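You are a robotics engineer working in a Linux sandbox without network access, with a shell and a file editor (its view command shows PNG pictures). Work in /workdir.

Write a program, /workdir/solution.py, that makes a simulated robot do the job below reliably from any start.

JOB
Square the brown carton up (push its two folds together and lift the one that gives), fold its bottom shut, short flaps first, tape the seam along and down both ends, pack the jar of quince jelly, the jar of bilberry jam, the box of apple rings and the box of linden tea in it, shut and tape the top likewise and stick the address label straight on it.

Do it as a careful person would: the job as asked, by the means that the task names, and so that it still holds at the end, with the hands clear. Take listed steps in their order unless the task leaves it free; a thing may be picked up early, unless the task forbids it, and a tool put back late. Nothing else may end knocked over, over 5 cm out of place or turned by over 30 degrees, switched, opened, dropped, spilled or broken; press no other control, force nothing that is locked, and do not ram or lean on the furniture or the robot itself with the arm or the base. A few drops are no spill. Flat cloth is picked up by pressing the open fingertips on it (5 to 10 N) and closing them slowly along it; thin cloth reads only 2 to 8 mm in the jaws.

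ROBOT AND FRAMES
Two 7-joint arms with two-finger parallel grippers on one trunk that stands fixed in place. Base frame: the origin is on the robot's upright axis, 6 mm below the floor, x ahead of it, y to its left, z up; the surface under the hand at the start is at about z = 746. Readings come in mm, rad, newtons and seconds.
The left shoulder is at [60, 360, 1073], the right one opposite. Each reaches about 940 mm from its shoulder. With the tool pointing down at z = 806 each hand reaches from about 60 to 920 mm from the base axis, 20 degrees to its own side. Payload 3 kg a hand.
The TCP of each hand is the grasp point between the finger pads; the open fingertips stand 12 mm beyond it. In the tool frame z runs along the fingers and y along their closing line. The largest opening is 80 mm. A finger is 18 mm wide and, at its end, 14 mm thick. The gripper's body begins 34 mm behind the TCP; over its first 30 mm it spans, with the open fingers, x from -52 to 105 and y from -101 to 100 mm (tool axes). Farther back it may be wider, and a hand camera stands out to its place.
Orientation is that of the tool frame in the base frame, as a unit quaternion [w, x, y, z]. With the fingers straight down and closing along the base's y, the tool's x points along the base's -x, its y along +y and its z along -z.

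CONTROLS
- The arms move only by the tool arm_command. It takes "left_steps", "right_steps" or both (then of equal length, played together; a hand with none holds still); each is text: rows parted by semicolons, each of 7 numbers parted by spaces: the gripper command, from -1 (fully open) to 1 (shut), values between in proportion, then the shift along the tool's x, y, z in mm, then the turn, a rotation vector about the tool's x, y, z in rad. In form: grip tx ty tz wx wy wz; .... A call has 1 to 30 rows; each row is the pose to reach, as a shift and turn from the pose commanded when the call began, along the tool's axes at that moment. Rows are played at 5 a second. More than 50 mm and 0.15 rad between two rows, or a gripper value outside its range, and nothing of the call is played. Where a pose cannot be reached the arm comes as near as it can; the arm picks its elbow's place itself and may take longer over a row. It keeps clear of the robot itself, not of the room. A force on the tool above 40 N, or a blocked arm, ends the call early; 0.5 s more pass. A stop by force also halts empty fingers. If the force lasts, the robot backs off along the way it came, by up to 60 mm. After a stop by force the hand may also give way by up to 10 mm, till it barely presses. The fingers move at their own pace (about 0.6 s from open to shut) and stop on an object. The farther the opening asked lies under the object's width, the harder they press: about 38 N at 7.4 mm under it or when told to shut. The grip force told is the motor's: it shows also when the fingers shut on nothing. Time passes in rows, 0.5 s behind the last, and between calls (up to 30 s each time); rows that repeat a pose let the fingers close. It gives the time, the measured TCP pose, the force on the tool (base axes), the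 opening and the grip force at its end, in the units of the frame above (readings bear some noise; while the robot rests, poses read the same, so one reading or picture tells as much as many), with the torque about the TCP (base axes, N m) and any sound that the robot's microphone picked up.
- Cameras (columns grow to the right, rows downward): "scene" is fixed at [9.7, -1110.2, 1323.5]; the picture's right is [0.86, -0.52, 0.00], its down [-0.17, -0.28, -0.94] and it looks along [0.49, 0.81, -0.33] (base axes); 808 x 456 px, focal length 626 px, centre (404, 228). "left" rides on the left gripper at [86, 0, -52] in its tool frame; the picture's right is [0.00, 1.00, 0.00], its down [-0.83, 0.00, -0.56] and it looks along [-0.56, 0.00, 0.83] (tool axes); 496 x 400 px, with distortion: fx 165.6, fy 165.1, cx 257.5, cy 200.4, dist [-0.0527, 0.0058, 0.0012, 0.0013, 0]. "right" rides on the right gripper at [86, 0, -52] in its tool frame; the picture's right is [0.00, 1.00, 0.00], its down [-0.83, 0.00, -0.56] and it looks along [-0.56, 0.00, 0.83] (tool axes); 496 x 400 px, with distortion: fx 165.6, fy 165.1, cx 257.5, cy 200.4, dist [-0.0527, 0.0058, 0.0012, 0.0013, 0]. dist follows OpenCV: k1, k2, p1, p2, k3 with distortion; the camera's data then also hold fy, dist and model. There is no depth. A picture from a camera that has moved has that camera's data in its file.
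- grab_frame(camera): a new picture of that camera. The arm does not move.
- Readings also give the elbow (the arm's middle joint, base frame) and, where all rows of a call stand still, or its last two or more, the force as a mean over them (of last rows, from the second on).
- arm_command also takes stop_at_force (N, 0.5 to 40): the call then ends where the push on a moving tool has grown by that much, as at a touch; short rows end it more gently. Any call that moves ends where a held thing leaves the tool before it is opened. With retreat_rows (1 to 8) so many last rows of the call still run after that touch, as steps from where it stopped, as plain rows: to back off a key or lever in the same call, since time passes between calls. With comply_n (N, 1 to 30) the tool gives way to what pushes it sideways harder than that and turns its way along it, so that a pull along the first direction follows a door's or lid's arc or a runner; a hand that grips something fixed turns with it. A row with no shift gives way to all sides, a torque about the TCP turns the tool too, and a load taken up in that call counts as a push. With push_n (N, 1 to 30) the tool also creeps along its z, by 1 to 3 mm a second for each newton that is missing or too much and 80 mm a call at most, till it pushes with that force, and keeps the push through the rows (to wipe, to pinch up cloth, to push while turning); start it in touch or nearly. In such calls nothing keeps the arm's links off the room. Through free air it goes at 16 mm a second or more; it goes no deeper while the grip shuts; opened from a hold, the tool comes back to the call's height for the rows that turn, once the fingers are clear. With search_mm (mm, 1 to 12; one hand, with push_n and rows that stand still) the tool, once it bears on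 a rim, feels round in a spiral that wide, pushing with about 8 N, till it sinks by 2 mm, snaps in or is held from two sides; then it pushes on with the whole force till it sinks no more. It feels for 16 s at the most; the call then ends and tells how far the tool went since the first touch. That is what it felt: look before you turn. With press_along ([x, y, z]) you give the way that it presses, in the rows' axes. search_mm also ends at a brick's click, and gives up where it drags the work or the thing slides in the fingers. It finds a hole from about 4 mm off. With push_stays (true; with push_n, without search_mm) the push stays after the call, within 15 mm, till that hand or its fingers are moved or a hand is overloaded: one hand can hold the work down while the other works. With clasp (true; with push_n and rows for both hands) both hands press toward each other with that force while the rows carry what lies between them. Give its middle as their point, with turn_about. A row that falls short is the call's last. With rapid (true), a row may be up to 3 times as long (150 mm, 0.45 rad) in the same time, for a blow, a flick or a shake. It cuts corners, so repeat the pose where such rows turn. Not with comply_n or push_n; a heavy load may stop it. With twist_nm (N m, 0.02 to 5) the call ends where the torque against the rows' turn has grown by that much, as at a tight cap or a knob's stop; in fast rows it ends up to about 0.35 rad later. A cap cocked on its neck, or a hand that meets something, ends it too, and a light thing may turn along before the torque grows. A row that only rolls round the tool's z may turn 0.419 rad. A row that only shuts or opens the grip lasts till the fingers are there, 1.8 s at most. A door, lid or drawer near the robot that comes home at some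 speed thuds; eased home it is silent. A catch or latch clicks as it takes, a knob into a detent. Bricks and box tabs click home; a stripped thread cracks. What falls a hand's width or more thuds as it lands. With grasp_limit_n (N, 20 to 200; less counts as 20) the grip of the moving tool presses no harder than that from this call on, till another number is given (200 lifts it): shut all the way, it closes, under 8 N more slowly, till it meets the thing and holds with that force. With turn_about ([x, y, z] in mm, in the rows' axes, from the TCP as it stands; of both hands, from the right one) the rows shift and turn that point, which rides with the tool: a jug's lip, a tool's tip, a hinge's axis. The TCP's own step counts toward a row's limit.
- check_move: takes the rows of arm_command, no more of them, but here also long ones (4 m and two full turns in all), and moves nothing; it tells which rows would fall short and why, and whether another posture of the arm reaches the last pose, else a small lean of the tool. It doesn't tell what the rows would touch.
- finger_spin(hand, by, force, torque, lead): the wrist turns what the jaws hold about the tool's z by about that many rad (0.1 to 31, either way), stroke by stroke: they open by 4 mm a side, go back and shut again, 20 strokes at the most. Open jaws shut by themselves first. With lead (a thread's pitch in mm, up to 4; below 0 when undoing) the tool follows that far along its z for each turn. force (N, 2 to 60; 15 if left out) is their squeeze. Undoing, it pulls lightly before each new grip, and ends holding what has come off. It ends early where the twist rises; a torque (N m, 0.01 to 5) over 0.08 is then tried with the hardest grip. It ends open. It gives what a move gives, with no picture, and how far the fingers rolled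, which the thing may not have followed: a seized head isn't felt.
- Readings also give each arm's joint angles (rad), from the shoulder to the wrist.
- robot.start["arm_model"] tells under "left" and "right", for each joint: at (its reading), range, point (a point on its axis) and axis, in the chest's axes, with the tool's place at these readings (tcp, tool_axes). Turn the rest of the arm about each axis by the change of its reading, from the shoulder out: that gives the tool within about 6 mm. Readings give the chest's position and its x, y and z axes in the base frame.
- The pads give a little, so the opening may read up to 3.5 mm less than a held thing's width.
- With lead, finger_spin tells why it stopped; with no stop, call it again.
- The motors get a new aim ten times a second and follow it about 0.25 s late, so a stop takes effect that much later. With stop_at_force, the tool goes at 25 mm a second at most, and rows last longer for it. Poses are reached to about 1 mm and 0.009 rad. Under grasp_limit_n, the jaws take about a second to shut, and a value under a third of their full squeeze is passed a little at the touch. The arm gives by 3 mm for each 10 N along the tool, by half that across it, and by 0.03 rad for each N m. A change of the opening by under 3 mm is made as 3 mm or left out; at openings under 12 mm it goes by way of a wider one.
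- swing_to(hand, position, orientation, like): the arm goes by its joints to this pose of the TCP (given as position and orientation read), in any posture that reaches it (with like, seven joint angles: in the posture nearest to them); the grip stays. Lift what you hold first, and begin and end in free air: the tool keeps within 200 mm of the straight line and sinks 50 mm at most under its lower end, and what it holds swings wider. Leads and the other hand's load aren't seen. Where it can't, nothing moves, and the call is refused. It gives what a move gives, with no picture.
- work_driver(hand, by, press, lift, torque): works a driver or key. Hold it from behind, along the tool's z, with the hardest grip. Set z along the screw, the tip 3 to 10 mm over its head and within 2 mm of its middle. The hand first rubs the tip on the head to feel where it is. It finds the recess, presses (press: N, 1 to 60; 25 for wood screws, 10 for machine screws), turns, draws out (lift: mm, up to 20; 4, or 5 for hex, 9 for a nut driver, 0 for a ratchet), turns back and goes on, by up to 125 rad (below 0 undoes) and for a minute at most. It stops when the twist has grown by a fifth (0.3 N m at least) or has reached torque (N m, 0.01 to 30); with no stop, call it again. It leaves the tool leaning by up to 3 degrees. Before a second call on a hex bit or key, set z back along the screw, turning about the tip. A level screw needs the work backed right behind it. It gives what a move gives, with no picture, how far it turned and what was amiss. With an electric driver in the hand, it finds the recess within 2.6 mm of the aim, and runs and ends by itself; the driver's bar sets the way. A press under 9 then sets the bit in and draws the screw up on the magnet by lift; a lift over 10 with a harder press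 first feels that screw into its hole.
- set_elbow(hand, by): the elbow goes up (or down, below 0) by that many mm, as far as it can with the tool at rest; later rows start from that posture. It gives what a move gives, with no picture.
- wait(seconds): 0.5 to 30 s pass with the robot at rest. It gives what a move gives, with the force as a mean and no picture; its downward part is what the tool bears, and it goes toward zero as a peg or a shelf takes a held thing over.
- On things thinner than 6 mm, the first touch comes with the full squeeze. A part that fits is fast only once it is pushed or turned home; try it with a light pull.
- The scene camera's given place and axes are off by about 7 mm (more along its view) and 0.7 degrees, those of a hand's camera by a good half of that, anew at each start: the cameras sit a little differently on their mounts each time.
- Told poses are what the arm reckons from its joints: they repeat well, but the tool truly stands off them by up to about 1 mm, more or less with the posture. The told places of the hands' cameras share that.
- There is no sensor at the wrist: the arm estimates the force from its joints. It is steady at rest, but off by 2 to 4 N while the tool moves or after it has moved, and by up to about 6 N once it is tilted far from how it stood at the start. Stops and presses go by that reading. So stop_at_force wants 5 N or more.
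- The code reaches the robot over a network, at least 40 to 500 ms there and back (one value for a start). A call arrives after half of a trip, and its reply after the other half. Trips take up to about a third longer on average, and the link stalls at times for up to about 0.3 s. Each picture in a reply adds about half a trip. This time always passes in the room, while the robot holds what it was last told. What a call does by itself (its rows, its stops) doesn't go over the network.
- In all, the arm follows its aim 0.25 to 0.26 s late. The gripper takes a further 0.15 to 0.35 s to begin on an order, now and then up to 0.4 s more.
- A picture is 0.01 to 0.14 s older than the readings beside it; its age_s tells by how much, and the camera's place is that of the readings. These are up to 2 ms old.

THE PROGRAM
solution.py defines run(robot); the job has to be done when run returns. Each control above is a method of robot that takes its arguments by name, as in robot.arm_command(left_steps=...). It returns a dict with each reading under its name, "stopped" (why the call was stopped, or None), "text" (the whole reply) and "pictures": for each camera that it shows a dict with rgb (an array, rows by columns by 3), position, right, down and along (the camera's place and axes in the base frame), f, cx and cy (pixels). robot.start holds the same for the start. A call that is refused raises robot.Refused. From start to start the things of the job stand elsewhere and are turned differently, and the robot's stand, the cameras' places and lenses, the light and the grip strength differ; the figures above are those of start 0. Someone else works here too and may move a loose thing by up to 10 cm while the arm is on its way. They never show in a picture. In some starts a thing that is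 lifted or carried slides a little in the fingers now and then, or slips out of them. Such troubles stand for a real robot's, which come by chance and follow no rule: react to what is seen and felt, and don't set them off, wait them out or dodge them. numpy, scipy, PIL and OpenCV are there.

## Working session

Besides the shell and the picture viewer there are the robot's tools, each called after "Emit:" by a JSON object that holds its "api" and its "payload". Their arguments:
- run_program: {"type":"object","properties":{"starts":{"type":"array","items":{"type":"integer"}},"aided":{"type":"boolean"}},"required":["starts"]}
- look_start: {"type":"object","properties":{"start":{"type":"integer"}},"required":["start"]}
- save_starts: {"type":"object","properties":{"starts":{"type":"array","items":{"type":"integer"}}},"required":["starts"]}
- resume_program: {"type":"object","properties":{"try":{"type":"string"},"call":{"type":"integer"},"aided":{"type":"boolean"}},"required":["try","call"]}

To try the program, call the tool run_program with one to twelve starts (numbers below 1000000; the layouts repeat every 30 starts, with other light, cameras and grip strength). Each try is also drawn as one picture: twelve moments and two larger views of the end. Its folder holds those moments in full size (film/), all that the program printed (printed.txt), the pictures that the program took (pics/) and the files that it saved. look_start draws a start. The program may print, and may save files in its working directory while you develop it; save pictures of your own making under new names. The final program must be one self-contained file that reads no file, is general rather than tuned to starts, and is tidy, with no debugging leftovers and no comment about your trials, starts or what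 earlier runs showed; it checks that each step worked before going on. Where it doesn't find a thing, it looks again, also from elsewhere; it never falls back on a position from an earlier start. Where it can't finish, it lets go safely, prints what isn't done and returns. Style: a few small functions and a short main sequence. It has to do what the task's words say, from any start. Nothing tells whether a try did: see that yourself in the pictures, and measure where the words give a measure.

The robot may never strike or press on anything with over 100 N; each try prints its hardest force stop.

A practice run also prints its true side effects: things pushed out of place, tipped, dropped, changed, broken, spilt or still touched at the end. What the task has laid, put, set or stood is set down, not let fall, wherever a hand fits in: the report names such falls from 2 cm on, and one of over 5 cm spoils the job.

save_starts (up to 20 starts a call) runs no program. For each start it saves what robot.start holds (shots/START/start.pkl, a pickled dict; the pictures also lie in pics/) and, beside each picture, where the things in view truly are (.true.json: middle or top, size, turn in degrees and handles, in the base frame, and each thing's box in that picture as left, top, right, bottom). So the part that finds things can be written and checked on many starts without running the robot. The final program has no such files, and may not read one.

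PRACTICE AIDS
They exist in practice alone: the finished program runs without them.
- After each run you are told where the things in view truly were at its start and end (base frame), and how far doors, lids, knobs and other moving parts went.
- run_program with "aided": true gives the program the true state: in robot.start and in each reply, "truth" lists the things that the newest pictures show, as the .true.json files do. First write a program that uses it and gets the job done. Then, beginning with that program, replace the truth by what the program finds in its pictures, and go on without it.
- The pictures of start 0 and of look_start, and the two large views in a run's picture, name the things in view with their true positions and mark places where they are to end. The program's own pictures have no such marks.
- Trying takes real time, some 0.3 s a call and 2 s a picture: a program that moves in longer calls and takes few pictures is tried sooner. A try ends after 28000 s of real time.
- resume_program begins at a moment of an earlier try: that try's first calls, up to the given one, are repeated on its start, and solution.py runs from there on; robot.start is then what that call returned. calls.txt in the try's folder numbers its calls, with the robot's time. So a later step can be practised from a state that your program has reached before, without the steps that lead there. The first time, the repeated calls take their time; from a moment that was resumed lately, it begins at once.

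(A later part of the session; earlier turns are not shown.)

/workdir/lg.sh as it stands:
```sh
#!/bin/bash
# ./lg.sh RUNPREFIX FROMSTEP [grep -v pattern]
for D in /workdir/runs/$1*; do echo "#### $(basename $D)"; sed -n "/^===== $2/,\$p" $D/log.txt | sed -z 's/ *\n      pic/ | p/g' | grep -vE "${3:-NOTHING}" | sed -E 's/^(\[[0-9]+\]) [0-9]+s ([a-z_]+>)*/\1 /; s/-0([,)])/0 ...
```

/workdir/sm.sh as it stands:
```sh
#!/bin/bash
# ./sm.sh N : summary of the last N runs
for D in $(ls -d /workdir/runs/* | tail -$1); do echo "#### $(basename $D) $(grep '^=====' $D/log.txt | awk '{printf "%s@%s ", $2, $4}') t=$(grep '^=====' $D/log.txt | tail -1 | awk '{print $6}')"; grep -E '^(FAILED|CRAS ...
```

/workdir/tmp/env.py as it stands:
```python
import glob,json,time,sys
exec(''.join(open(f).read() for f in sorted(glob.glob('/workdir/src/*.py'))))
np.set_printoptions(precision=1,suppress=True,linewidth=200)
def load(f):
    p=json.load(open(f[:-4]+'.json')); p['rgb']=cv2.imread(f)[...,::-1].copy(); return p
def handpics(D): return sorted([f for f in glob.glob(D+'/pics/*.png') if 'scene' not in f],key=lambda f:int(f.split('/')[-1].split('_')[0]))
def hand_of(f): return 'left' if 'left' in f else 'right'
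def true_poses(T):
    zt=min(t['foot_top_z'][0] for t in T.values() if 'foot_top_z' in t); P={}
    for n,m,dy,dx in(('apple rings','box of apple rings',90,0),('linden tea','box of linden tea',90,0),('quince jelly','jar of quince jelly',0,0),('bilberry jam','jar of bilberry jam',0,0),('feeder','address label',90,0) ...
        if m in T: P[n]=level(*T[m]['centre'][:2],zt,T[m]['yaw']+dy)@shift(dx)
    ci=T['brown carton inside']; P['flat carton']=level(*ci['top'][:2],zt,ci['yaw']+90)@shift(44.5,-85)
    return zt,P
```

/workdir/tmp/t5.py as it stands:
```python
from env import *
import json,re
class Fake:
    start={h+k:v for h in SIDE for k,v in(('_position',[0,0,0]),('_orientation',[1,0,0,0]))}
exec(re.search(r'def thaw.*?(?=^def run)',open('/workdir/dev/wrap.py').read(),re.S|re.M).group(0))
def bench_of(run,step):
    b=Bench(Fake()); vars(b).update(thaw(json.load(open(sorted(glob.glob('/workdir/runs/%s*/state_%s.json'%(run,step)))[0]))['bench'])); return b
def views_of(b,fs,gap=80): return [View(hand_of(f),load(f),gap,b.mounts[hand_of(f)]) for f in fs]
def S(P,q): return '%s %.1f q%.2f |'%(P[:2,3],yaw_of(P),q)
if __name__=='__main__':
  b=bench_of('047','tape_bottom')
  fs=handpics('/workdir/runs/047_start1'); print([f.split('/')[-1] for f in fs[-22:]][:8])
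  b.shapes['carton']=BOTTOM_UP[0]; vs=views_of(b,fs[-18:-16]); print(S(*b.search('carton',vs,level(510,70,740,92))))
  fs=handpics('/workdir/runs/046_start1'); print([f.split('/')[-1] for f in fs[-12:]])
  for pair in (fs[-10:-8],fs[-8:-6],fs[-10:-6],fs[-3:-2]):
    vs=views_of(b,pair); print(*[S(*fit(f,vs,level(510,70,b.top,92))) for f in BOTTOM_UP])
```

Emit:
{"api": "run_program", "payload": {"starts": [56,48,54,32,53,40,43,58], "aided": true}}

```text
start 56: the program ran to its end; ended at 580 s after 267 calls; force stops 0; side effects: none; picture: runs/072_start56/film.png
truly, at the start (base frame, mm): brown carton middle [434.0, 13.0, 742.0], turned -88.0 degrees; jar of quince jelly middle [273.0, 203.0, 772.0], turned -103.0 degrees; brown carton inside top [390.0, 11.0, 829.0], turned -88.0 degrees; jar of bilberry jam middle [502.0, -353.0, 772.0], turned -4.0 degrees; box of apple rings middle [337.0, -351.0, 761.0], turned -92.0 degrees; box of linden tea middle [331.0, 304.0, 759.0], turned 148.0 degrees; address label middle [561.0, 247.0, 816.0], turned -88.0 degrees; label feeder middle [587.0, 248.0, 778.0], turned -88.0 degrees; brown carton right top flap middle [531.0, -189.0, 745.0], turned to -0.0 degrees (shut 90.0, open 0.0); brown carton back top flap middle [534.0, -154.0, 752.0], turned to 0.0 degrees (shut 90.0, open 0.0); brown carton left top flap middle [523.0, 51.0, 749.0], turned to 0.0 degrees (shut 90.0, open 0.0); blue tape gun middle [485.0, -484.0, 770.0], turned 7.0 degrees; brown carton right wall middle [441.0, -192.0, 745.0], turned to 2.0 degrees (shut 90.0, open 0.0); brown carton back wall middle [440.0, -157.0, 752.0], turned to 178.0 degrees (shut 90.0, open 0.0); brown carton left wall middle [433.0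, 48.0, 749.0], turned to 2.0 degrees (shut 90.0, open 0.0); brown carton front top flap middle [528.0, 16.0, 742.0], turned to 0.0 degrees (shut 90.0, open 0.0)
truly, at the end (base frame, mm): brown carton middle [523.0, -20.0, 877.0], turned 7.0 degrees; jar of quince jelly middle [273.0, 203.0, 772.0], turned -103.0 degrees; brown carton inside top [512.0, 66.0, 922.0], turned 7.0 degrees; jar of bilberry jam middle [641.0, -358.0, 772.0], turned -4.0 degrees; box of apple rings middle [721.0, -439.0, 761.0], turned -93.0 degrees; box of linden tea middle [331.0, 304.0, 759.0], turned 148.0 degrees; address label middle [561.0, 247.0, 816.0], turned -88.0 degrees; brown carton back bottom flap middle [513.0, 110.0, 928.0], turned to 90.0 degrees (shut 90.0, open 0.0); brown carton back wall middle [507.0, 153.0, 877.0], turned to 92.2 degrees (shut 90.0, open 0.0); brown carton left bottom flap middle [437.0, 55.0, 924.0], turned to 89.7 degrees (shut 90.0, open 0.0); brown carton front bottom flap middle [518.0, 23.0, 928.0], turned to 89.9 degrees (shut 90.0, open 0.0); brown carton left wall middle [394.0, 51.0, 877.0], turned to 87.8 degrees (shut 90.0, open 0.0); label feeder middle [587.0, 248.0, 778.0], turned -88.0 degrees; brown carton back top flap middle [507.0, 152.0, 783.0], turned to 1.7 degrees (shut 90.0, open 0.0); blue tape gun middle [490.0, -480.0, 770.0], turned 8.0 degrees; brown carton left top flap middle [394.0, 51.0, 787.0], turned to -0.0 degrees (shut 90.0, open 0.0)
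truly, parts that move: brown carton right top flap turns from 90 (shut) to 0 (open) degrees: -0 at the start, -0 to -0 on the way, 0 at the end; brown carton back top flap turns from 90 (shut) to 0 (open) degrees: 0 at the start, -0.4 to 1.7 on the way, 1.7 at the end; brown carton left top flap turns from 90 (shut) to 0 (open) degrees: 0 at the start, 0 to 0 on the way, -0 at the end; brown carton right wall turns from 90 (shut) to 0 (open) degrees: 2 at the start, 2 to 94.8 on the way, 87.8 at the end; brown carton back wall turns from 90 (shut) to 0 (open) degrees: 178 at the start, 85.2 to 178 on the way, 92.2 at the end; brown carton left wall turns from 90 (shut) to 0 (open) degrees: 2 at the start, 2 to 94.8 on the way, 87.8 at the end; brown carton front top flap turns from 90 (shut) to 0 (open) degrees: 0 at the start, -0.8 to 1.5 on the way, -0.1 at the end; brown carton right bottom flap turns from 90 (shut) to 0 (open) degrees: -0 at the start, -0 to 91.9 on the way, 89.7 at the end
FAILED turn_over

start 48: the program ran to its end; ended at 1196 s after 574 calls; force stops 0; side effects: none; picture: runs/072_start48/film.png
truly, at the start (base frame, mm): brown carton middle [476.0, 29.0, 743.0], turned -85.0 degrees; jar of quince jelly middle [398.0, 298.0, 772.0], turned 101.0 degrees; brown carton inside top [431.0, 25.0, 830.0], turned -85.0 degrees; jar of bilberry jam middle [459.0, -304.0, 772.0], turned 0.0 degrees; box of apple rings middle [367.0, -352.0, 761.0], turned 75.0 degrees; box of linden tea middle [487.0, 275.0, 759.0], turned 41.0 degrees; address label middle [591.0, 269.0, 817.0], turned -85.0 degrees; label feeder middle [617.0, 271.0, 779.0], turned -85.0 degrees; brown carton right top flap middle [583.0, -168.0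, 746.0], turned to -0.0 degrees (shut 90.0, open 0.0); brown carton back top flap middle [583.0, -133.0, 753.0], turned to 0.0 degrees (shut 90.0, open 0.0); brown carton right wall middle [493.0, -176.0, 746.0], turned to 2.0 degrees (shut 90.0, open 0.0); brown carton back wall middle [490.0, -141.0, 753.0], turned to 178.0 degrees (shut 90.0, open 0.0); blue tape gun middle [551.0, -465.0, 770.0], turned 10.0 degrees; brown carton left top flap middle [563.0, 71.0, 750.0], turned to 0.0 degrees (shut 90.0, open 0.0); leaflet middle [874.0, -74.0, 874.0], turned -85.0 degrees; brown carton left wall middle [473.0, 64.0, 750.0], turned to 2.0 degrees (shut 90.0, open 0.0)
truly, at the end (base frame, mm): brown carton middle [448.0, 38.0, 794.0], turned 0.0 degrees; address label middle [448.0, -6.0, 846.0], turned -86.0 degrees; brown carton back top flap middle [455.0, -93.0, 845.0], turned to 89.9 degrees (shut 90.0, open 0.0); brown carton back wall middle [455.0, -136.0, 794.0], turned to 92.3 degrees (shut 90.0, open 0.0); label feeder middle [617.0, 271.0, 779.0], turned -85.0 degrees; brown carton right top flap middle [530.0, -50.0, 841.0], turned to 89.7 degrees (shut 90.0, open 0.0); brown carton left top flap middle [373.0, -48.0, 841.0], turned to 89.7 degrees (shut 90.0, open 0.0); blue tape gun middle [558.0, -457.0, 770.0], turned 12.0 degrees; brown carton front top flap middle [448.0, -5.0, 844.0], turned to 90.0 degrees (shut 90.0, open 0.0); brown carton right wall middle [573.0, -48.0, 794.0], turned to 87.7 degrees (shut 90.0, open 0.0); brown carton back bottom flap middle [455.0, -93.0, 743.0], turned to 90.0 degrees (shut 90.0, open 0.0); brown carton left wall middle [329.0, -50.0, 794.0], turned to 87.7 degrees (shut 90.0, open 0.0)
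truly, parts that move: brown carton right top flap turns from 90 (shut) to 0 (open) degrees: -0 at the start, -0 to 92.3 on the way, 89.7 at the end; brown carton back top flap turns from 90 (shut) to 0 (open) degrees: 0 at the start, -1.7 to 90.3 on the way, 89.9 at the end; brown carton right wall turns from 90 (shut) to 0 (open) degrees: 2 at the start, 2 to 94.6 on the way, 87.7 at the end; brown carton back wall turns from 90 (shut) to 0 (open) degrees: 178 at the start, 85.4 to 178 on the way, 92.3 at the end; brown carton left top flap turns from 90 (shut) to 0 (open) degrees: 0 at the start, 0 to 91.1 on the way, 89.7 at the end; brown carton left wall turns from 90 (shut) to 0 (open) degrees: 2 at the start, 2 to 94.6 on the way, 87.7 at the end; brown carton front top flap turns from 90 (shut) to 0 (open) degrees: 0 at the start, -0.7 to 90.3 on the way, 90 at the end; brown carton back bottom flap turns from 90 (shut) to 0 (open) degrees: 0 at the start, -1.5 to 90.3 on the way, 90 at the end

start 54: the program ran to its end; ended at 1580 s after 709 calls; force stops 0; side effects: none; picture: runs/072_start54/film.png
truly, at the start (base frame, mm): brown carton middle [375.0, 50.0, 737.0], turned -3.0 degrees; jar of quince jelly middle [380.0, 400.0, 766.0], turned 142.0 degrees; brown carton inside top [373.0, 6.0, 824.0], turned -3.0 degrees; jar of bilberry jam middle [527.0, -188.0, 766.0], turned 90.0 degrees; box of apple rings middle [317.0, -299.0, 755.0], turned -73.0 degrees; box of linden tea middle [306.0, 293.0, 753.0], turned -6.0 degrees; address label middle [499.0, 383.0, 811.0], turned -119.0 degrees; label feeder middle [521.0, 370.0, 773.0], turned -119.0 degrees; leaflet middle [814.0, -107.0, 868.0], turned -94.0 degrees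; brown carton back top flap middle [550.0, 135.0, 747.0], turned to 0.0 degrees (shut 90.0, open 0.0); brown carton front top flap middle [380.0, 144.0, 737.0], turned to 0.0 degrees (shut 90.0, open 0.0); brown carton left top flap middle [345.0, 142.0, 744.0], turned to 0.0 degrees (shut 90.0, open 0.0); brown carton right bottom flap middle [575.0, -50.0, 740.0], turned to -0.0 degrees (shut 90.0, open 0.0); brown carton back bottom flap middle [540.0, -52.0, 747.0], turned to 0.0 degrees (shut 90.0, open 0.0); brown carton back wall middle [545.0, 41.0, 747.0], turned to 178.0 degrees (shut 90.0, open 0.0); brown carton left wall middle [340.0, 52.0, 744.0], turned to 2.0 degrees (shut 90.0, open 0.0)
truly, at the end (base frame, mm): brown carton middle [470.0, 13.0, 788.0], turned -1.0 degrees; address label middle [473.0, -29.0, 841.0], turned -92.0 degrees; brown carton back top flap middle [473.0, -117.0, 839.0], turned to 89.9 degrees (shut 90.0, open 0.0); brown carton back wall middle [472.0, -160.0, 788.0], turned to 92.3 degrees (shut 90.0, open 0.0); label feeder middle [521.0, 370.0, 773.0], turned -119.0 degrees; brown carton right top flap middle [549.0, -77.0, 835.0], turned to 89.7 degrees (shut 90.0, open 0.0); brown carton left top flap middle [392.0, -70.0, 835.0], turned to 89.7 degrees (shut 90.0, open 0.0); blue tape gun middle [494.0, -427.0, 764.0], turned -4.0 degrees; brown carton front top flap middle [469.0, -30.0, 839.0], turned to 90.0 degrees (shut 90.0, open 0.0); brown carton right wall middle [593.0, -77.0, 788.0], turned to 87.7 degrees (shut 90.0, open 0.0); brown carton left wall middle [349.0, -71.0, 788.0], turned to 87.7 degrees (shut 90.0, open 0.0)
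truly, parts that move: brown carton back top flap turns from 90 (shut) to 0 (open) degrees: 0 at the start, -1.6 to 90.3 on the way, 89.9 at the end; brown carton front top flap turns from 90 (shut) to 0 (open) degrees: 0 at the start, -1.3 to 90.3 on the way, 90 at the end; brown carton left top flap turns from 90 (shut) to 0 (open) degrees: 0 at the start, 0 to 91.4 on the way, 89.7 at the end; brown carton right bottom flap turns from 90 (shut) to 0 (open) degrees: -0 at the start, -0.1 to 91.2 on the way, 89.7 at the end; brown carton back bottom flap turns from 90 (shut) to 0 (open) degrees: 0 at the start, -1.5 to 90.3 on the way, 90 at the end; brown carton back wall turns from 90 (shut) to 0 (open) degrees: 178 at the start, 85.2 to 178 on the way, 92.3 at the end; brown carton left wall turns from 90 (shut) to 0 (open) degrees: 2 at the start, 2 to 94.8 on the way, 87.7 at the end; brown carton right top flap turns from 90 (shut) to 0 (open) degrees: -0 at the start, -0 to 91.8 on the way, 89.7 at the end

start 32: the program ran to its end; ended at 213 s after 130 calls; force stops 0; side effects: none; picture: runs/072_start32/film.png
truly, at the start (base frame, mm): brown carton middle [469.0, -71.0, 745.0], turned 2.0 degrees; jar of quince jelly middle [386.0, 203.0, 774.0], turned -160.0 degrees; brown carton inside top [470.0, -115.0, 832.0], turned 2.0 degrees; jar of bilberry jam middle [660.0, -278.0, 774.0], turned -91.0 degrees; box of apple rings middle [373.0, -291.0, 763.0], turned -16.0 degrees; box of linden tea middle [572.0, 311.0, 761.0], turned -48.0 degrees; address label middle [675.0, 151.0, 818.0], turned -67.0 degrees; label feeder middle [698.0, 161.0, 781.0], turned -67.0 degrees; brown carton left bottom flap middle [437.0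, -162.0, 752.0], turned to 0.0 degrees (shut 90.0, open 0.0); brown carton front bottom flap middle [472.0, -165.0, 745.0], turned to 0.0 degrees (shut 90.0, open 0.0); brown carton back top flap middle [636.0, 28.0, 755.0], turned to 0.0 degrees (shut 90.0, open 0.0); brown carton back bottom flap middle [642.0, -159.0, 755.0], turned to 0.0 degrees (shut 90.0, open 0.0); brown carton left wall middle [434.0, -72.0, 752.0], turned to 2.0 degrees (shut 90.0, open 0.0); blue tape gun middle [618.0, -495.0, 772.0], turned -3.0 degrees; brown carton right bottom flap middle [677.0, -154.0, 748.0], turned to -0.0 degrees (shut 90.0, open 0.0); brown carton front top flap middle [466.0, 23.0, 745.0], turned to 0.0 degrees (shut 90.0, open 0.0)
truly, at the end (base frame, mm): jar of quince jelly middle [680.0, 380.0, 774.0], turned -160.0 degrees; brown carton inside top [418.0, -10.0, 832.0], turned -88.0 degrees; jar of bilberry jam middle [681.0, -340.0, 774.0], turned -91.0 degrees; box of apple rings middle [779.0, -420.0, 763.0], turned -77.0 degrees; box of linden tea middle [779.0, 320.0, 761.0], turned -78.0 degrees; address label middle [675.0, 151.0, 818.0], turned -67.0 degrees; brown carton back bottom flap middle [376.0, -181.0, 755.0], turned to 0.4 degrees (shut 90.0, open 0.0); brown carton right bottom flap middle [381.0, -216.0, 748.0], turned to -0.1 degrees (shut 90.0, open 0.0); brown carton back wall middle [469.0, -178.0, 755.0], turned to 178.0 degrees (shut 90.0, open 0.0); brown carton right wall middle [471.0, -213.0, 748.0], turned to 2.0 degrees (shut 90.0, open 0.0); brown carton front bottom flap middle [369.0, -12.0, 745.0], turned to 0.0 degrees (shut 90.0, open 0.0); brown carton back top flap middle [563.0, -174.0, 755.0], turned to 0.0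 degrees (shut 90.0, open 0.0); brown carton right top flap middle [561.0, -209.0, 748.0], turned to -0.0 degrees (shut 90.0, open 0.0); brown carton left bottom flap middle [371.0, 24.0, 752.0], turned to 0.0 degrees (shut 90.0, open 0.0); brown carton left wall middle [461.0, 27.0, 752.0], turned to 2.0 degrees (shut 90.0, open 0.0); brown carton front top flap middle [556.0, -4.0, 745.0], turned to -0.0 degrees (shut 90.0, open 0.0)
truly, parts that move: brown carton left bottom flap turns from 90 (shut) to 0 (open) degrees: 0 at the start, 0 to 0 on the way, 0 at the end; brown carton front bottom flap turns from 90 (shut) to 0 (open) degrees: 0 at the start, 0 to 0 on the way, 0 at the end; brown carton back top flap turns from 90 (shut) to 0 (open) degrees: 0 at the start, 0 to 0 on the way, 0 at the end; brown carton back bottom flap turns from 90 (shut) to 0 (open) degrees: 0 at the start, 0 to 0.5 on the way, 0.4 at the end; brown carton left wall turns from 90 (shut) to 0 (open) degrees: 2 at the start, 2 to 2 on the way, 2 at the end; brown carton right bottom flap turns from 90 (shut) to 0 (open) degrees: -0 at the start, -0.1 to -0 on the way, -0.1 at the end; brown carton front top flap turns from 90 (shut) to 0 (open) degrees: 0 at the start, 0 to 0 on the way, -0 at the end; brown carton back wall turns from 90 (shut) to 0 (open) degrees: 178 at the start, 178 to 178 on the way, 178 at the end
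FAILED square_up

start 53: the program ran to its end; ended at 1091 s after 532 calls; force stops 0; side effects: none; picture: runs/072_start53/film.png
truly, at the start (base frame, mm): brown carton middle [456.0, 71.0, 746.0], turned -94.0 degrees; jar of quince jelly middle [318.0, 396.0, 775.0], turned -107.0 degrees; brown carton inside top [411.0, 74.0, 832.0], turned -94.0 degrees; jar of bilberry jam middle [553.0, -253.0, 775.0], turned -117.0 degrees; box of apple rings middle [336.0, -294.0, 764.0], turned -106.0 degrees; box of linden tea middle [699.0, 109.0, 762.0], turned -63.0 degrees; address label middle [517.0, 383.0, 819.0], turned -105.0 degrees; leaflet middle [763.0, -163.0, 877.0], turned -92.0 degrees; label feeder middle [542.0, 377.0, 781.0], turned -105.0 degrees; brown carton left wall middle [458.0, 107.0, 753.0], turned to 2.0 degrees (shut 90.0, open 0.0); brown carton back top flap middle [538.0, -104.0, 755.0], turned to 0.0 degrees (shut 90.0, open 0.0); brown carton left bottom flap middle [368.0, 112.0, 753.0], turned to 0.0 degrees (shut 90.0, open 0.0); brown carton left top flap middle [548.0, 101.0, 753.0], turned to 0.0 degrees (shut 90.0, open 0.0); brown carton right top flap middle [532.0, -139.0, 749.0], turned to -0.0 degrees (shut 90.0, open 0.0); brown carton front bottom flap middle [362.0, 77.0, 746.0], turned to 0.0 degrees (shut 90.0, open 0.0); brown carton front top flap middle [549.0, 66.0, 746.0], turned to 0.0 degrees (shut 90.0, open 0.0)
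truly, at the end (base frame, mm): brown carton middle [497.0, 23.0, 796.0], turned 0.0 degrees; address label middle [517.0, 383.0, 819.0], turned -105.0 degrees; brown carton back top flap middle [503.0, -107.0, 847.0], turned to 90.0 degrees (shut 90.0, open 0.0); brown carton back wall middle [502.0, -151.0, 796.0], turned to 92.3 degrees (shut 90.0, open 0.0); label feeder middle [542.0, 377.0, 781.0], turned -105.0 degrees; blue tape gun middle [483.0, -415.0, 773.0], turned -1.0 degrees; brown carton left top flap middle [421.0, -61.0, 843.0], turned to 89.7 degrees (shut 90.0, open 0.0); brown carton right top flap middle [578.0, -66.0, 843.0], turned to 89.7 degrees (shut 90.0, open 0.0); brown carton front top flap middle [497.0, -20.0, 847.0], turned to 90.0 degrees (shut 90.0, open 0.0); brown carton left wall middle [378.0, -63.0, 796.0], turned to 87.7 degrees (shut 90.0, open 0.0); brown carton back bottom flap middle [503.0, -107.0, 746.0], turned to 90.0 degrees (shut 90.0, open 0.0); brown carton right wall middle [622.0, -65.0, 796.0], turned to 87.7 degrees (shut 90.0, open 0.0); leaflet middle [763.0, -163.0, 877.0], turned -92.0 degrees
truly, parts that move: brown carton left wall turns from 90 (shut) to 0 (open) degrees: 2 at the start, 2 to 94.5 on the way, 87.7 at the end; brown carton back top flap turns from 90 (shut) to 0 (open) degrees: 0 at the start, -1.6 to 90.3 on the way, 90 at the end; brown carton left bottom flap turns from 90 (shut) to 0 (open) degrees: 0 at the start, 0 to 90 on the way, 89.7 at the end; brown carton left top flap turns from 90 (shut) to 0 (open) degrees: 0 at the start, 0 to 91.4 on the way, 89.7 at the end; brown carton right top flap turns from 90 (shut) to 0 (open) degrees: -0 at the start, -0 to 91.9 on the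 way, 89.7 at the end; brown carton front bottom flap turns from 90 (shut) to 0 (open) degrees: 0 at the start, -2.2 to 90.3 on the way, 90 at the end; brown carton front top flap turns from 90 (shut) to 0 (open) degrees: 0 at the start, -0.3 to 90.3 on the way, 90 at the end; brown carton back wall turns from 90 (shut) to 0 (open) degrees: 178 at the start, 85.5 to 178 on the way, 92.3 at the end
FAILED stick_label

start 40: the program ran to its end; ended at 1249 s after 574 calls; force stops 0; side effects: none; picture: runs/072_start40/film.png
truly, at the start (base frame, mm): brown carton middle [577.0, -30.0, 733.0], turned -107.0 degrees; jar of quince jelly middle [412.0, 57.0, 762.0], turned -3.0 degrees; brown carton inside top [534.0, -18.0, 819.0], turned -107.0 degrees; jar of bilberry jam middle [666.0, -414.0, 762.0], turned -117.0 degrees; box of apple rings middle [519.0, -350.0, 751.0], turned 74.0 degrees; box of linden tea middle [611.0, 250.0, 749.0], turned 147.0 degrees; address label middle [738.0, 176.0, 806.0], turned -117.0 degrees; brown carton right top flap middle [604.0, -253.0, 736.0], turned to -0.0 degrees (shut 90.0, open 0.0); brown carton back top flap middle [618.0, -220.0, 742.0], turned to 0.0 degrees (shut 90.0, open 0.0); brown carton right wall middle [518.0, -227.0, 736.0], turned to 2.0 degrees (shut 90.0, open 0.0); brown carton back wall middle [528.0, -193.0, 742.0], turned to 178.0 degrees (shut 90.0, open 0.0); label feeder middle [761.0, 164.0, 768.0], turned -117.0 degrees; leaflet middle [851.0, -160.0, 864.0], turned -90.0 degrees; brown carton right bottom flap middle [432.0, -201.0, 736.0], turned to -0.0 degrees (shut 90.0, open 0.0); brown carton back bottom flap middle [438.0, -166.0, 742.0], turned to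 0.0 degrees (shut 90.0, open 0.0); brown carton front top flap middle [667.0, -58.0, 733.0], turned to 0.0 degrees (shut 90.0, open 0.0)
truly, at the end (base frame, mm): brown carton middle [528.0, 89.0, 783.0], turned 0.0 degrees; address label middle [528.0, 43.0, 836.0], turned -89.0 degrees; brown carton front top flap middle [529.0, 46.0, 834.0], turned to 90.0 degrees (shut 90.0, open 0.0); brown carton back top flap middle [536.0, -42.0, 834.0], turned to 89.9 degrees (shut 90.0, open 0.0); brown carton back wall middle [536.0, -85.0, 783.0], turned to 92.3 degrees (shut 90.0, open 0.0); brown carton left top flap middle [453.0, 3.0, 830.0], turned to 89.7 degrees (shut 90.0, open 0.0); brown carton left wall middle [410.0, 1.0, 783.0], turned to 87.7 degrees (shut 90.0, open 0.0); label feeder middle [761.0, 164.0, 768.0], turned -117.0 degrees; blue tape gun middle [561.0, -585.0, 760.0], turned -11.0 degrees; brown carton right wall middle [654.0, 3.0, 783.0], turned to 87.7 degrees (shut 90.0, open 0.0)
truly, parts that move: brown carton right top flap turns from 90 (shut) to 0 (open) degrees: -0 at the start, -0 to 92.7 on the way, 89.7 at the end; brown carton back top flap turns from 90 (shut) to 0 (open) degrees: 0 at the start, -0.1 to 90.3 on the way, 89.9 at the end; brown carton right wall turns from 90 (shut) to 0 (open) degrees: 2 at the start, 2 to 94.6 on the way, 87.7 at the end; brown carton back wall turns from 90 (shut) to 0 (open) degrees: 178 at the start, 85.4 to 178 on the way, 92.3 at the end; brown carton right bottom flap turns from 90 (shut) to 0 (open) degrees: -0 at the start, -0 to 91.8 on the way, 89.7 at the end; brown carton back bottom flap turns from 90 (shut) to 0 (open) degrees: 0 at the start, -1.5 to 90.3 on the way, 90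 at the end; brown carton front top flap turns from 90 (shut) to 0 (open) degrees: 0 at the start, -0.1 to 90.3 on the way, 90 at the end; brown carton left top flap turns from 90 (shut) to 0 (open) degrees: 0 at the start, 0 to 91.6 on the way, 89.7 at the end

start 43: the program ran to its end; ended at 1450 s after 571 calls; force stops 0; side effects: none; picture: runs/072_start43/film.png
truly, at the start (base frame, mm): jar of quince jelly middle [479.0, 197.0, 780.0], turned -160.0 degrees; brown carton inside top [564.0, -68.0, 838.0], turned -110.0 degrees; jar of bilberry jam middle [368.0, -206.0, 780.0], turned 82.0 degrees; box of apple rings middle [437.0, -399.0, 769.0], turned 92.0 degrees; box of linden tea middle [599.0, 168.0, 767.0], turned 153.0 degrees; address label middle [742.0, 166.0, 825.0], turned -72.0 degrees; brown carton back wall middle [547.0, -243.0, 761.0], turned to 178.0 degrees (shut 90.0, open 0.0); brown carton back top flap middle [635.0, -275.0, 761.0], turned to 0.0 degrees (shut 90.0, open 0.0); brown carton back bottom flap middle [459.0, -210.0, 761.0], turned to 0.0 degrees (shut 90.0, open 0.0); blue tape gun middle [548.0, -575.0, 778.0], turned 6.0 degrees; label feeder middle [767.0, 174.0, 787.0], turned -72.0 degrees; brown carton left bottom flap middle [534.0, -19.0, 758.0], turned to 0.0 degrees (shut 90.0, open 0.0); leaflet middle [840.0, -210.0, 882.0], turned -112.0 degrees; brown carton front bottom flap middle [518.0, -51.0, 751.0], turned to 0.0 degrees (shut 90.0, open 0.0); brown carton left wall middle [618.0, -50.0, 758.0], turned to 2.0 degrees (shut 90.0, open 0.0); brown carton front top flap middle [694.0, -116.0, 751.0], turned to 0.0 degrees (shut 90.0, open 0.0)
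truly, at the end (base frame, mm): brown carton middle [520.0, 88.0, 802.0], turned 1.0 degrees; address label middle [519.0, 44.0, 855.0], turned -90.0 degrees; brown carton front top flap middle [520.0, 45.0, 853.0], turned to 89.9 degrees (shut 90.0, open 0.0); brown carton back top flap middle [528.0, -42.0, 853.0], turned to 89.8 degrees (shut 90.0, open 0.0); brown carton back wall middle [529.0, -85.0, 802.0], turned to 92.3 degrees (shut 90.0, open 0.0); brown carton left top flap middle [445.0, 2.0, 849.0], turned to 89.7 degrees (shut 90.0, open 0.0); brown carton right top flap middle [603.0, 1.0, 849.0], turned to 89.7 degrees (shut 90.0, open 0.0); brown carton left wall middle [402.0, 0.0, 802.0], turned to 87.7 degrees (shut 90.0, open 0.0); blue tape gun middle [554.0, -572.0, 778.0], turned 7.0 degrees; label feeder middle [767.0, 174.0, 787.0], turned -72.0 degrees; brown carton right wall middle [646.0, 3.0, 802.0], turned to 87.7 degrees (shut 90.0, open 0.0); leaflet middle [840.0, -210.0, 882.0], turned -112.0 degrees
truly, parts that move: brown carton back wall turns from 90 (shut) to 0 (open) degrees: 178 at the start, 85.3 to 178 on the way, 92.3 at the end; brown carton back top flap turns from 90 (shut) to 0 (open) degrees: 0 at the start, -0.3 to 90.3 on the way, 89.8 at the end; brown carton back bottom flap turns from 90 (shut) to 0 (open) degrees: 0 at the start, -1.5 to 90.3 on the way, 90 at the end; brown carton left bottom flap turns from 90 (shut) to 0 (open) degrees: 0 at the start, 0 to 90 on the way, 89.7 at the end; brown carton front bottom flap turns from 90 (shut) to 0 (open) degrees: 0 at the start, -1.9 to 90.3 on the way, 90 at the end; brown carton left wall turns from 90 (shut) to 0 (open) degrees: 2 at the start, 2 to 94.7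 on the way, 87.7 at the end; brown carton front top flap turns from 90 (shut) to 0 (open) degrees: 0 at the start, 0 to 90.3 on the way, 89.9 at the end; brown carton left top flap turns from 90 (shut) to 0 (open) degrees: 0 at the start, 0 to 92.1 on the way, 89.7 at the end

start 58: the program ran to its end; ended at 1424 s after 643 calls; force stops 1, the hardest at 40 N; side effects: none; picture: runs/072_start58/film.png
truly, at the start (base frame, mm): brown carton middle [520.0, 90.0, 752.0], turned -120.0 degrees; jar of quince jelly middle [324.0, 390.0, 781.0], turned -41.0 degrees; brown carton inside top [481.0, 112.0, 838.0], turned -120.0 degrees; jar of bilberry jam middle [474.0, -291.0, 781.0], turned -93.0 degrees; box of apple rings middle [351.0, -273.0, 770.0], turned -68.0 degrees; box of linden tea middle [340.0, 213.0, 768.0], turned -103.0 degrees; address label middle [580.0, 324.0, 825.0], turned -101.0 degrees; label feeder middle [605.0, 319.0, 787.0], turned -101.0 degrees; leaflet middle [785.0, -63.0, 883.0], turned -105.0 degrees; brown carton back top flap middle [515.0, -104.0, 761.0], turned to 0.0 degrees (shut 90.0, open 0.0); brown carton right top flap middle [493.0, -133.0, 755.0], turned to -0.0 degrees (shut 90.0, open 0.0); brown carton front top flap middle [601.0, 42.0, 752.0], turned to 0.0 degrees (shut 90.0, open 0.0); brown carton back wall middle [434.0, -57.0, 761.0], turned to 178.0 degrees (shut 90.0, open 0.0); brown carton left top flap middle [615.0, 74.0, 759.0], turned to 0.0 degrees (shut 90.0, open 0.0); brown carton right wall middle [416.0, -87.0, 755.0], turned to 2.0 degrees (shut 90.0, open 0.0); brown carton left bottom flap middle [460.0, 165.0, 759.0], turned to 0.0 degrees (shut 90.0, open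 0.0)
truly, at the end (base frame, mm): brown carton middle [440.0, 89.0, 802.0], turned 0.0 degrees; address label middle [445.0, 47.0, 855.0], turned -89.0 degrees; label feeder middle [605.0, 319.0, 787.0], turned -101.0 degrees; brown carton front top flap middle [440.0, 46.0, 853.0], turned to 90.0 degrees (shut 90.0, open 0.0); brown carton back top flap middle [447.0, -41.0, 853.0], turned to 89.9 degrees (shut 90.0, open 0.0); brown carton back wall middle [447.0, -85.0, 802.0], turned to 92.3 degrees (shut 90.0, open 0.0); blue tape gun middle [491.0, -459.0, 779.0], turned -20.0 degrees; brown carton right top flap middle [522.0, 1.0, 849.0], turned to 89.7 degrees (shut 90.0, open 0.0); brown carton left top flap middle [365.0, 3.0, 849.0], turned to 89.7 degrees (shut 90.0, open 0.0); brown carton right wall middle [565.0, 3.0, 802.0], turned to 87.7 degrees (shut 90.0, open 0.0); brown carton back bottom flap middle [447.0, -41.0, 752.0], turned to 90.0 degrees (shut 90.0, open 0.0); brown carton left wall middle [322.0, 1.0, 802.0], turned to 87.7 degrees (shut 90.0, open 0.0)
truly, parts that move: brown carton back top flap turns from 90 (shut) to 0 (open) degrees: 0 at the start, -1 to 90.3 on the way, 89.9 at the end; brown carton right top flap turns from 90 (shut) to 0 (open) degrees: -0 at the start, -0 to 92.4 on the way, 89.7 at the end; brown carton front top flap turns from 90 (shut) to 0 (open) degrees: 0 at the start, -0.7 to 90.3 on the way, 90 at the end; brown carton back wall turns from 90 (shut) to 0 (open) degrees: 178 at the start, 85.5 to 178 on the way, 92.3 at the end; brown carton left top flap turns from 90 (shut) to 0 (open) degrees: 0 at the start, 0 to 91 on the way, 89.7 at the end; brown carton right wall turns from 90 (shut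) to 0 (open) degrees: 2 at the start, 2 to 94.5 on the way, 87.7 at the end; brown carton left bottom flap turns from 90 (shut) to 0 (open) degrees: 0 at the start, 0 to 90 on the way, 89.7 at the end; brown carton left wall turns from 90 (shut) to 0 (open) degrees: 2 at the start, 2 to 94.5 on the way, 87.7 at the end
```

```bash
cd /workdir; T=4 W=170 ./sm.sh 8 | sed 's/survey@0 make_room@20 //'
```

```text
#### 072_start32 square_up@96  t=170.4
RETRY square_up a pose was out of reach
[126] let_go:496 R(390,-163,951) e(0,0,0) F(-2,1,-1) g80 ## right hand out of reach, approached as far as the arm can: row 1 (row 1: joint 5, 6 at its end (1 is at the sh
[127] travel:1422 L(570,13,1187) e(0,0,0) F(0,2,-0) g79 R(390,-163,951) e(0,0,0) F(-2,1,-1) g80 ## right hand out of reach, approached as far as the arm can: row 1 (row 1
FAILED square_up gave up
#### 072_start40 square_up@90 stand_up@123 fold_bottom@136 tape_bottom@169 turn_over@241 pack@275 fold_top@370 tape_top@417 stick_label@489 end@571  t=1248.2
 [63] in_place linden tea False (.20,.69) (612.1,249.7,57.4) true (584,199,749,237,0)
CHECK label 0.8571428571428571 (-1.5,1.4,0.3)
CHECK label 0.8721804511278195 (-1.1,1.6,0.1)
#### 072_start43 square_up@84 stand_up@117 fold_bottom@130 tape_bottom@163 turn_over@235 pack@269 fold_top@364 tape_top@411 stick_label@486 end@568  t=1447.6
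CHECK label 0.7669172932330827 (-6.3,2.1,0.5)
CHECK label 0.7575757575757576 (-3.2,3.1,-0.3)
#### 072_start48 square_up@83 stand_up@118 fold_bottom@131 tape_bottom@164 turn_over@237 pack@271 fold_top@366 tape_top@413 stick_label@489 end@571  t=1194.9
[76] feel:483 L(560,420,772) e(0,0,0) F(0,0,1) g47 ## stopped in row 2 (left hand): the force on the tool changed by as much as was asked; the commanded pose now lies on 
CHECK label 0.5985401459854015 (-6.6,-0.0,3.6)
CHECK label 0.6267605633802817 (-5.3,0.7,4.6)
#### 072_start53 square_up@58 stand_up@90 fold_bottom@103 tape_bottom@136 turn_over@208 pack@242 fold_top@343 tape_top@390 stick_label@465  t=974.7
[522] slide_shut:1155 L(425,-33,861) e(0,0,0) F(1,4,9) g0 R(580,-92,863) e(0,0,0) F(-1,4,7) g0 ## left hand out of reach, approached as far as the arm can: row 9 (row 9: 
RETRY stick_label a pose was out of reach
[524] let_go:496 L(423,-34,901) e(0,0,0) F(-1,0,-1) g22 ## left hand out of reach, approached as far as the arm can: row 3 (row 3: the arm would meet the other arm; short
FAILED stick_label gave up
#### 072_start54 square_up@77 stand_up@109 fold_bottom@122 tape_bottom@155 turn_over@359 pack@393 fold_top@488 tape_top@535 stick_label@611 end@706  t=1579.0
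RETRY stick_label a pose was out of reach
[627] let_go:496 L(396,-41,866) e(0,0,0) F(0,1,-2) g22 ## left hand out of reach, approached as far as the arm can: row 2 (row 2: the arm would meet the other arm; short 
CHECK label 0.7076923076923077 (-4.4,3.0,-1.2)
CHECK label 0.7054263565891473 (-4.9,3.1,-0.8)
#### 072_start56 square_up@58 stand_up@90 fold_bottom@103 tape_bottom@136 turn_over@210  t=476.5
RETRY turn_over a pose was out of reach
[257] slide_shut:1153 L(434,94,975) e(0,0,0) F(-1,-0,1) g0 R(599,40,973) e(0,0,0) F(1,-2,0) g0 ## left hand out of reach, approached as far as the arm can: row 3 (row 3: 
RETRY turn_over a pose was out of reach
FAILED turn_over gave up
#### 072_start58 square_up@88 stand_up@137 fold_bottom@150 tape_bottom@183 turn_over@257 pack@291 fold_top@416 tape_top@463 stick_label@538 end@640  t=1422.7
[549] slide_shut:1153 L(418,117,889) e(0,0,0) F(-0,0,2) g0 R(582,76,888) e(0,0,0) F(1,1,-1) g0 ## left hand out of reach, approached as far as the arm can: row 6 (row 6: 
RETRY stick_label a pose was out of reach
CHECK label 0.7480916030534351 (2.4,3.5,-0.2)
CHECK label 0.7251908396946565 (3.5,3.5,-0.5)
```

```bash
cd /workdir; for s in 56 53 54 58; do echo "## $s"; W=400 ./lg.sh 072_start$s square_up | grep -A1 -E 'slide_shut.*out of reach' | sed -E 's/out of reach, approached as far as the arm can: row [0-9]+ //' | cut -c1-210 | head -2; done; echo; W=330 ./lg.sh 072_start32 square_up | grep -B6 -m1 RETRY | sed -E 's/out of reach, approached as far as the arm can: row [0-9]+ //'; grep -hE 'RETRY|CHECK (tape|gun)' runs/072_start54/log.txt runs/072_start58/log.txt | cut -c1-110
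```

```text
## 56
[221] slide_shut:1153 L(434,94,975) g0 R(599,40,973) g0 ## left hand (row 3: the arm would meet the other arm; short by 4.0 mm and 0.0 rad)
 q [[0.333, -0.131, 0.284, 2.485, 0.058, 0.78, 0.709], [0.457, 0.632, 0.201, 1.388, 0.002, 1.367, -2.646]]
## 53
[479] slide_shut:1155 L(413,50,861) e(0,0,0) F(3,0,10) g0 R(572,4,863) e(0,0,0) F(-1,6,11) g0 ## left hand (row 5: the arm would meet the other arm; short by 9.0 mm and 0.017 rad)
 q [[0.349, 0.173, 0.353, 2.505, -0.134, 0.475, 0.925], [0.368, 0.637, 0.253, 1.695, -0.028, 1.056, -2.641]]
## 54
[625] slide_shut:1155 L(397,-42,852) e(0,0,0) F(2,2,9) g0 R(551,-106,854) e(0,0,0) F(2,5,8) g0 ## left hand (row 10: the arm would meet the other arm; short by 10.0 mm and 0.0 rad)
 q [[-0.319, 0.782, 1.182, 2.234, -1.028, 0.867, 1.553], [0.244, 0.45, 0.211, 2.025, 0.028, 0.906, -2.717]]
## 58
[549] slide_shut:1153 L(418,117,889) g0 R(582,76,888) g0 ## left hand (row 6: the arm would meet the other arm; short by 3.0 mm and 0.0 rad)
 q [[0.3, 0.002, 0.295, 2.621, -0.007, 0.517, 0.75], [0.518, 0.75, 0.192, 1.414, 0.0, 1.215, -2.613]]

[106] slide_flat:1020 L(479,6,768) g0 R(628,-139,770) e(0,0,3) F(-3,0,8) g0 
[107] bear:1021 L(479,6,768) e(0,0,3) F(-2,3,8) g0 R(628,-139,770) e(0,0,3) F(-3,0,8) g0 
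[108] slide_flat:1022 L(540,-18,769) e(1,0,3) F(0,3,7) g0 R(392,-163,770) e(1,-1,3) F(3,0,7) g0 
[109] slide_flat:1024 L(539,-18,795) g0 R(391,-163,798) g0 
[110] travel:1010 L(540,-17,954) g79 R(391,-162,945) g80 ## right hand (row 4: joint 5, 6 at its end (1 is at the shoulder); short by 9.0 mm and 0.017 rad)
 q [[-0.298, 0.581, 1.019, 1.923, -0.351, 0.948, -1.51], [-0.735, 0.194, 1.358, 2.327, 2.845, -0.571, -3.079]]
RETRY square_up a pose was out of reach
CHECK gun 0.478125 [ -3.7  -0.   29.6 138.8 -51.5  32.4] [-1.4  0.2 29.4] 35.8
CHECK tape 1.0 0.4 1.0
RETRY tape_bottom the tape does not cover the seam and both ends
CHECK gun 0.46875 [ -4.4  -0.   29.8 138.  -51.5  32.3] [-2.  -0.  29.6] 36.5
RETRY tape_bottom the tape does not catch
CHECK gun 0.475 [ -3.8  -0.   28.7 138.7 -51.5  31.2] [-1.8  0.6 27.9] 36.1
CHECK tape 1.0 1.0 1.0
CHECK gun 0.43125 [ -4.3  -0.   28.9 138.2 -51.5  31.2] [-0.7  0.2 28.5] 35.9
CHECK tape 1.0 1.0 1.0
RETRY stick_label a pose was out of reach
RETRY square_up stopped in row 4 (right hand): the force on the tool passed its limit at 40 N (the readings ar
CHECK gun 0.503125 [ -0.8  -0.   29.2 141.7 -51.5  29.7] [-1.3  0.2 29.3] 39.8
CHECK tape 1.0 1.0 1.0
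CHECK gun 0.4875 [ -2.1  -0.   29.2 140.4 -51.5  28.7] [-1.7  0.1 28.8] 39.7
CHECK tape 1.0 1.0 1.0
RETRY stick_label a pose was out of reach
```

```bash
cd /workdir; W=150 ./lg.sh 072_start58 square_up | grep -B8 -m1 RETRY | cut -c1-140; echo; W=150 ./lg.sh 072_start54 tape_bottom | grep -B60 -m2 RETRY | grep -E 'run_gun|bear|see carton|lay_tape' | sed -E 's/<[a-z]+>>//; s/lay_tape>//; s/ g(22|79|80)//; s/## heard://; s/run_gun:[0-9]+//' | cut -c1-110 | tail -42
```

```text
#### 072_start58
===== square_up call 88 t 168.3
 [93] see carton True (.78,.78) (477.2,15.4,-30.6) true w=2 flat(477.0,16.1,-30.0)
[94] travel:1017 L(502,116,924) g0 R(453,-86,924) g0 
 [96] see carton True (.75,.75) (475.7,16.0,-30.4) true w=2 flat(477.0,16.1,-30.0)
[97] slide_flat:1019 L(502,116,786) g0 R(453,-85,786) g0 
[98] slide_flat:1020 L(502,116,776) g0 R(453,-86,776) g0 ## stopped in row 4 (right hand): the force on the tool passed its limit at 40 N (t
 q [[0.469, 0.461, 0.047, 2.347, 0.593, 0.33, -1.864], [0.463, 0.428, 0.197, 2.485, 0.607, 0.091, -1.295]]
RETRY square_up stopped in row 4 (right hand): the force on the tool passed its limit at 40 N (the readings are from after the stop); the co

 [160] see carton True (.66,.64) (467.5,-80.9,-0.6) true lb=88 rb=88 fb=36 bb=32 w=88 c(466.0,-80.5,872.0) yaw
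 [164] see carton True (.57,.59) (466.2,-79.9,-0.4) true lb=88 rb=88 fb=36 bb=32 w=88 c(466.0,-80.5,872.0) yaw
[167] bear:1154 L(495,-5,937) e(0,0,2) F(0,1,5) g0 R(437,-159,938) e(0,0,3) F(1,0,8) g0 
[168] bear:1154 L(496,-5,937) e(0,0,4) F(0,1,7) g0 R(438,-159,938) e(1,0,4) F(0,0,12) g0 
 [176] see carton True (.75,.75) (515.7,89.4,98.6) true fb=52 bb=52 w=88 c(514.0,91.0,872.0) yaw-81
 [179] see carton True (.57,.53) (516.1,89.0,98.4) true fb=52 bb=52 w=88 c(514.0,91.0,872.0) yaw-81
[193] gun_grip:1189 R(742,127,1171) 
[195] lay_tape:1207 L(447,78,1020) 
[196] lay_tape:1208 L(447,79,965) 
[197] lay_tape:1209 L(448,78,940) e(1,0,4) F(0,1,10) 
[198]  R(726,124,1038) 
[199]  R(710,121,1038) 
[200]  R(709,121,1038) 
[201]  R(707,121,1038) e(2,0,0) F(5,0,-6) 
[202]  R(705,120,1039) e(2,-1,1) F(8,-1,-5)  rip
[204]  R(625,109,1105) e(1,0,5) F(5,0,7)  rip, rip
[205] lay_tape:1218 L(507,151,964) 
[206] lay_tape:1219 L(507,151,940) e(0,0,6) F(-2,3,12) 
[208]  R(312,63,1078) e(0,0,3) F(1,0,3)  rip, rip, rip, rip, rip
[210]  R(226,51,987) e(-4,0,2) F(-11,-3,8) 
[211] bear:1222 R(226,51,986) e(-3,0,2) F(-6,-2,6) 
[213]  R(316,64,1041)  snap
[214] lay_tape:1224 L(506,351,1054) 
[215]  R(524,94,1175) 
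 [224] see carton True (.82,.82) (518.5,94.5,99.5) true B w=88 c(517.5,95.0,872.0) yaw-80
 [242] see carton True (.76,.76) (519.1,94.7,99.9) true B w=88 c(517.5,95.0,872.0) yaw-80
 [245] see carton True (.72,.72) (519.7,93.0,99.6) true B w=88 c(517.5,95.0,872.0) yaw-80
[259] gun_grip:1189 R(746,135,1170) 
[261] lay_tape:1207 L(450,81,1019) 
[262] lay_tape:1208 L(451,82,964) 
[263] lay_tape:1209 L(451,81,937) e(1,0,2) F(0,1,2) 
[264] bear:1210 L(451,81,937) e(1,0,4) F(0,0,7) 
[265]  R(729,133,1034) 
[266]  R(713,130,1034) 
[267]  R(711,130,1034) 
[268]  R(710,129,1035) 
[269]  R(708,128,1035) e(2,0,1) F(7,0,-3) 
[270]  R(707,128,1035) e(2,0,1) F(8,0,-3) 
[271]  R(705,128,1036) e(3,-1,1) F(8,0,-4) 
[272]  R(703,127,1036) e(2,0,2) F(10,0,-4) 
[273]  R(701,127,1036) e(3,0,1) F(11,0,-3) 
[274]  R(699,126,1036) e(2,-1,1) F(10,0,-3) 
```

```bash
cd /workdir/tmp; cat > t12.py <<'E'
from t5 import *
ims=[]
for run in sys.argv[1:]:
    run,k=run.split(':'); b=bench_of(run,'tape_bottom'); vs=[]
    for f in handpics('/workdir/runs/'+run):
        p=json.load(open(f[:-4]+'.json'))
        if min(abs(p['position'][2]-(b.top+h+90+52)) for h in (188.5,106))<2 and abs(p['along'][2]+.827)<.01: vs.append(f)
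    for i in k.split(','): ims.append(cv2.resize(cv2.imread(vs[int(i)])[150:250,207:307],None,fx=2,fy=2,interpolation=cv2.INTER_CUBIC))
cv2.imwrite('m.png',np.hstack(ims))
E
rm m.png; python3 t12.py 072_start54:0,2,4 072_start58:0,2
```

```text
(no output)
```

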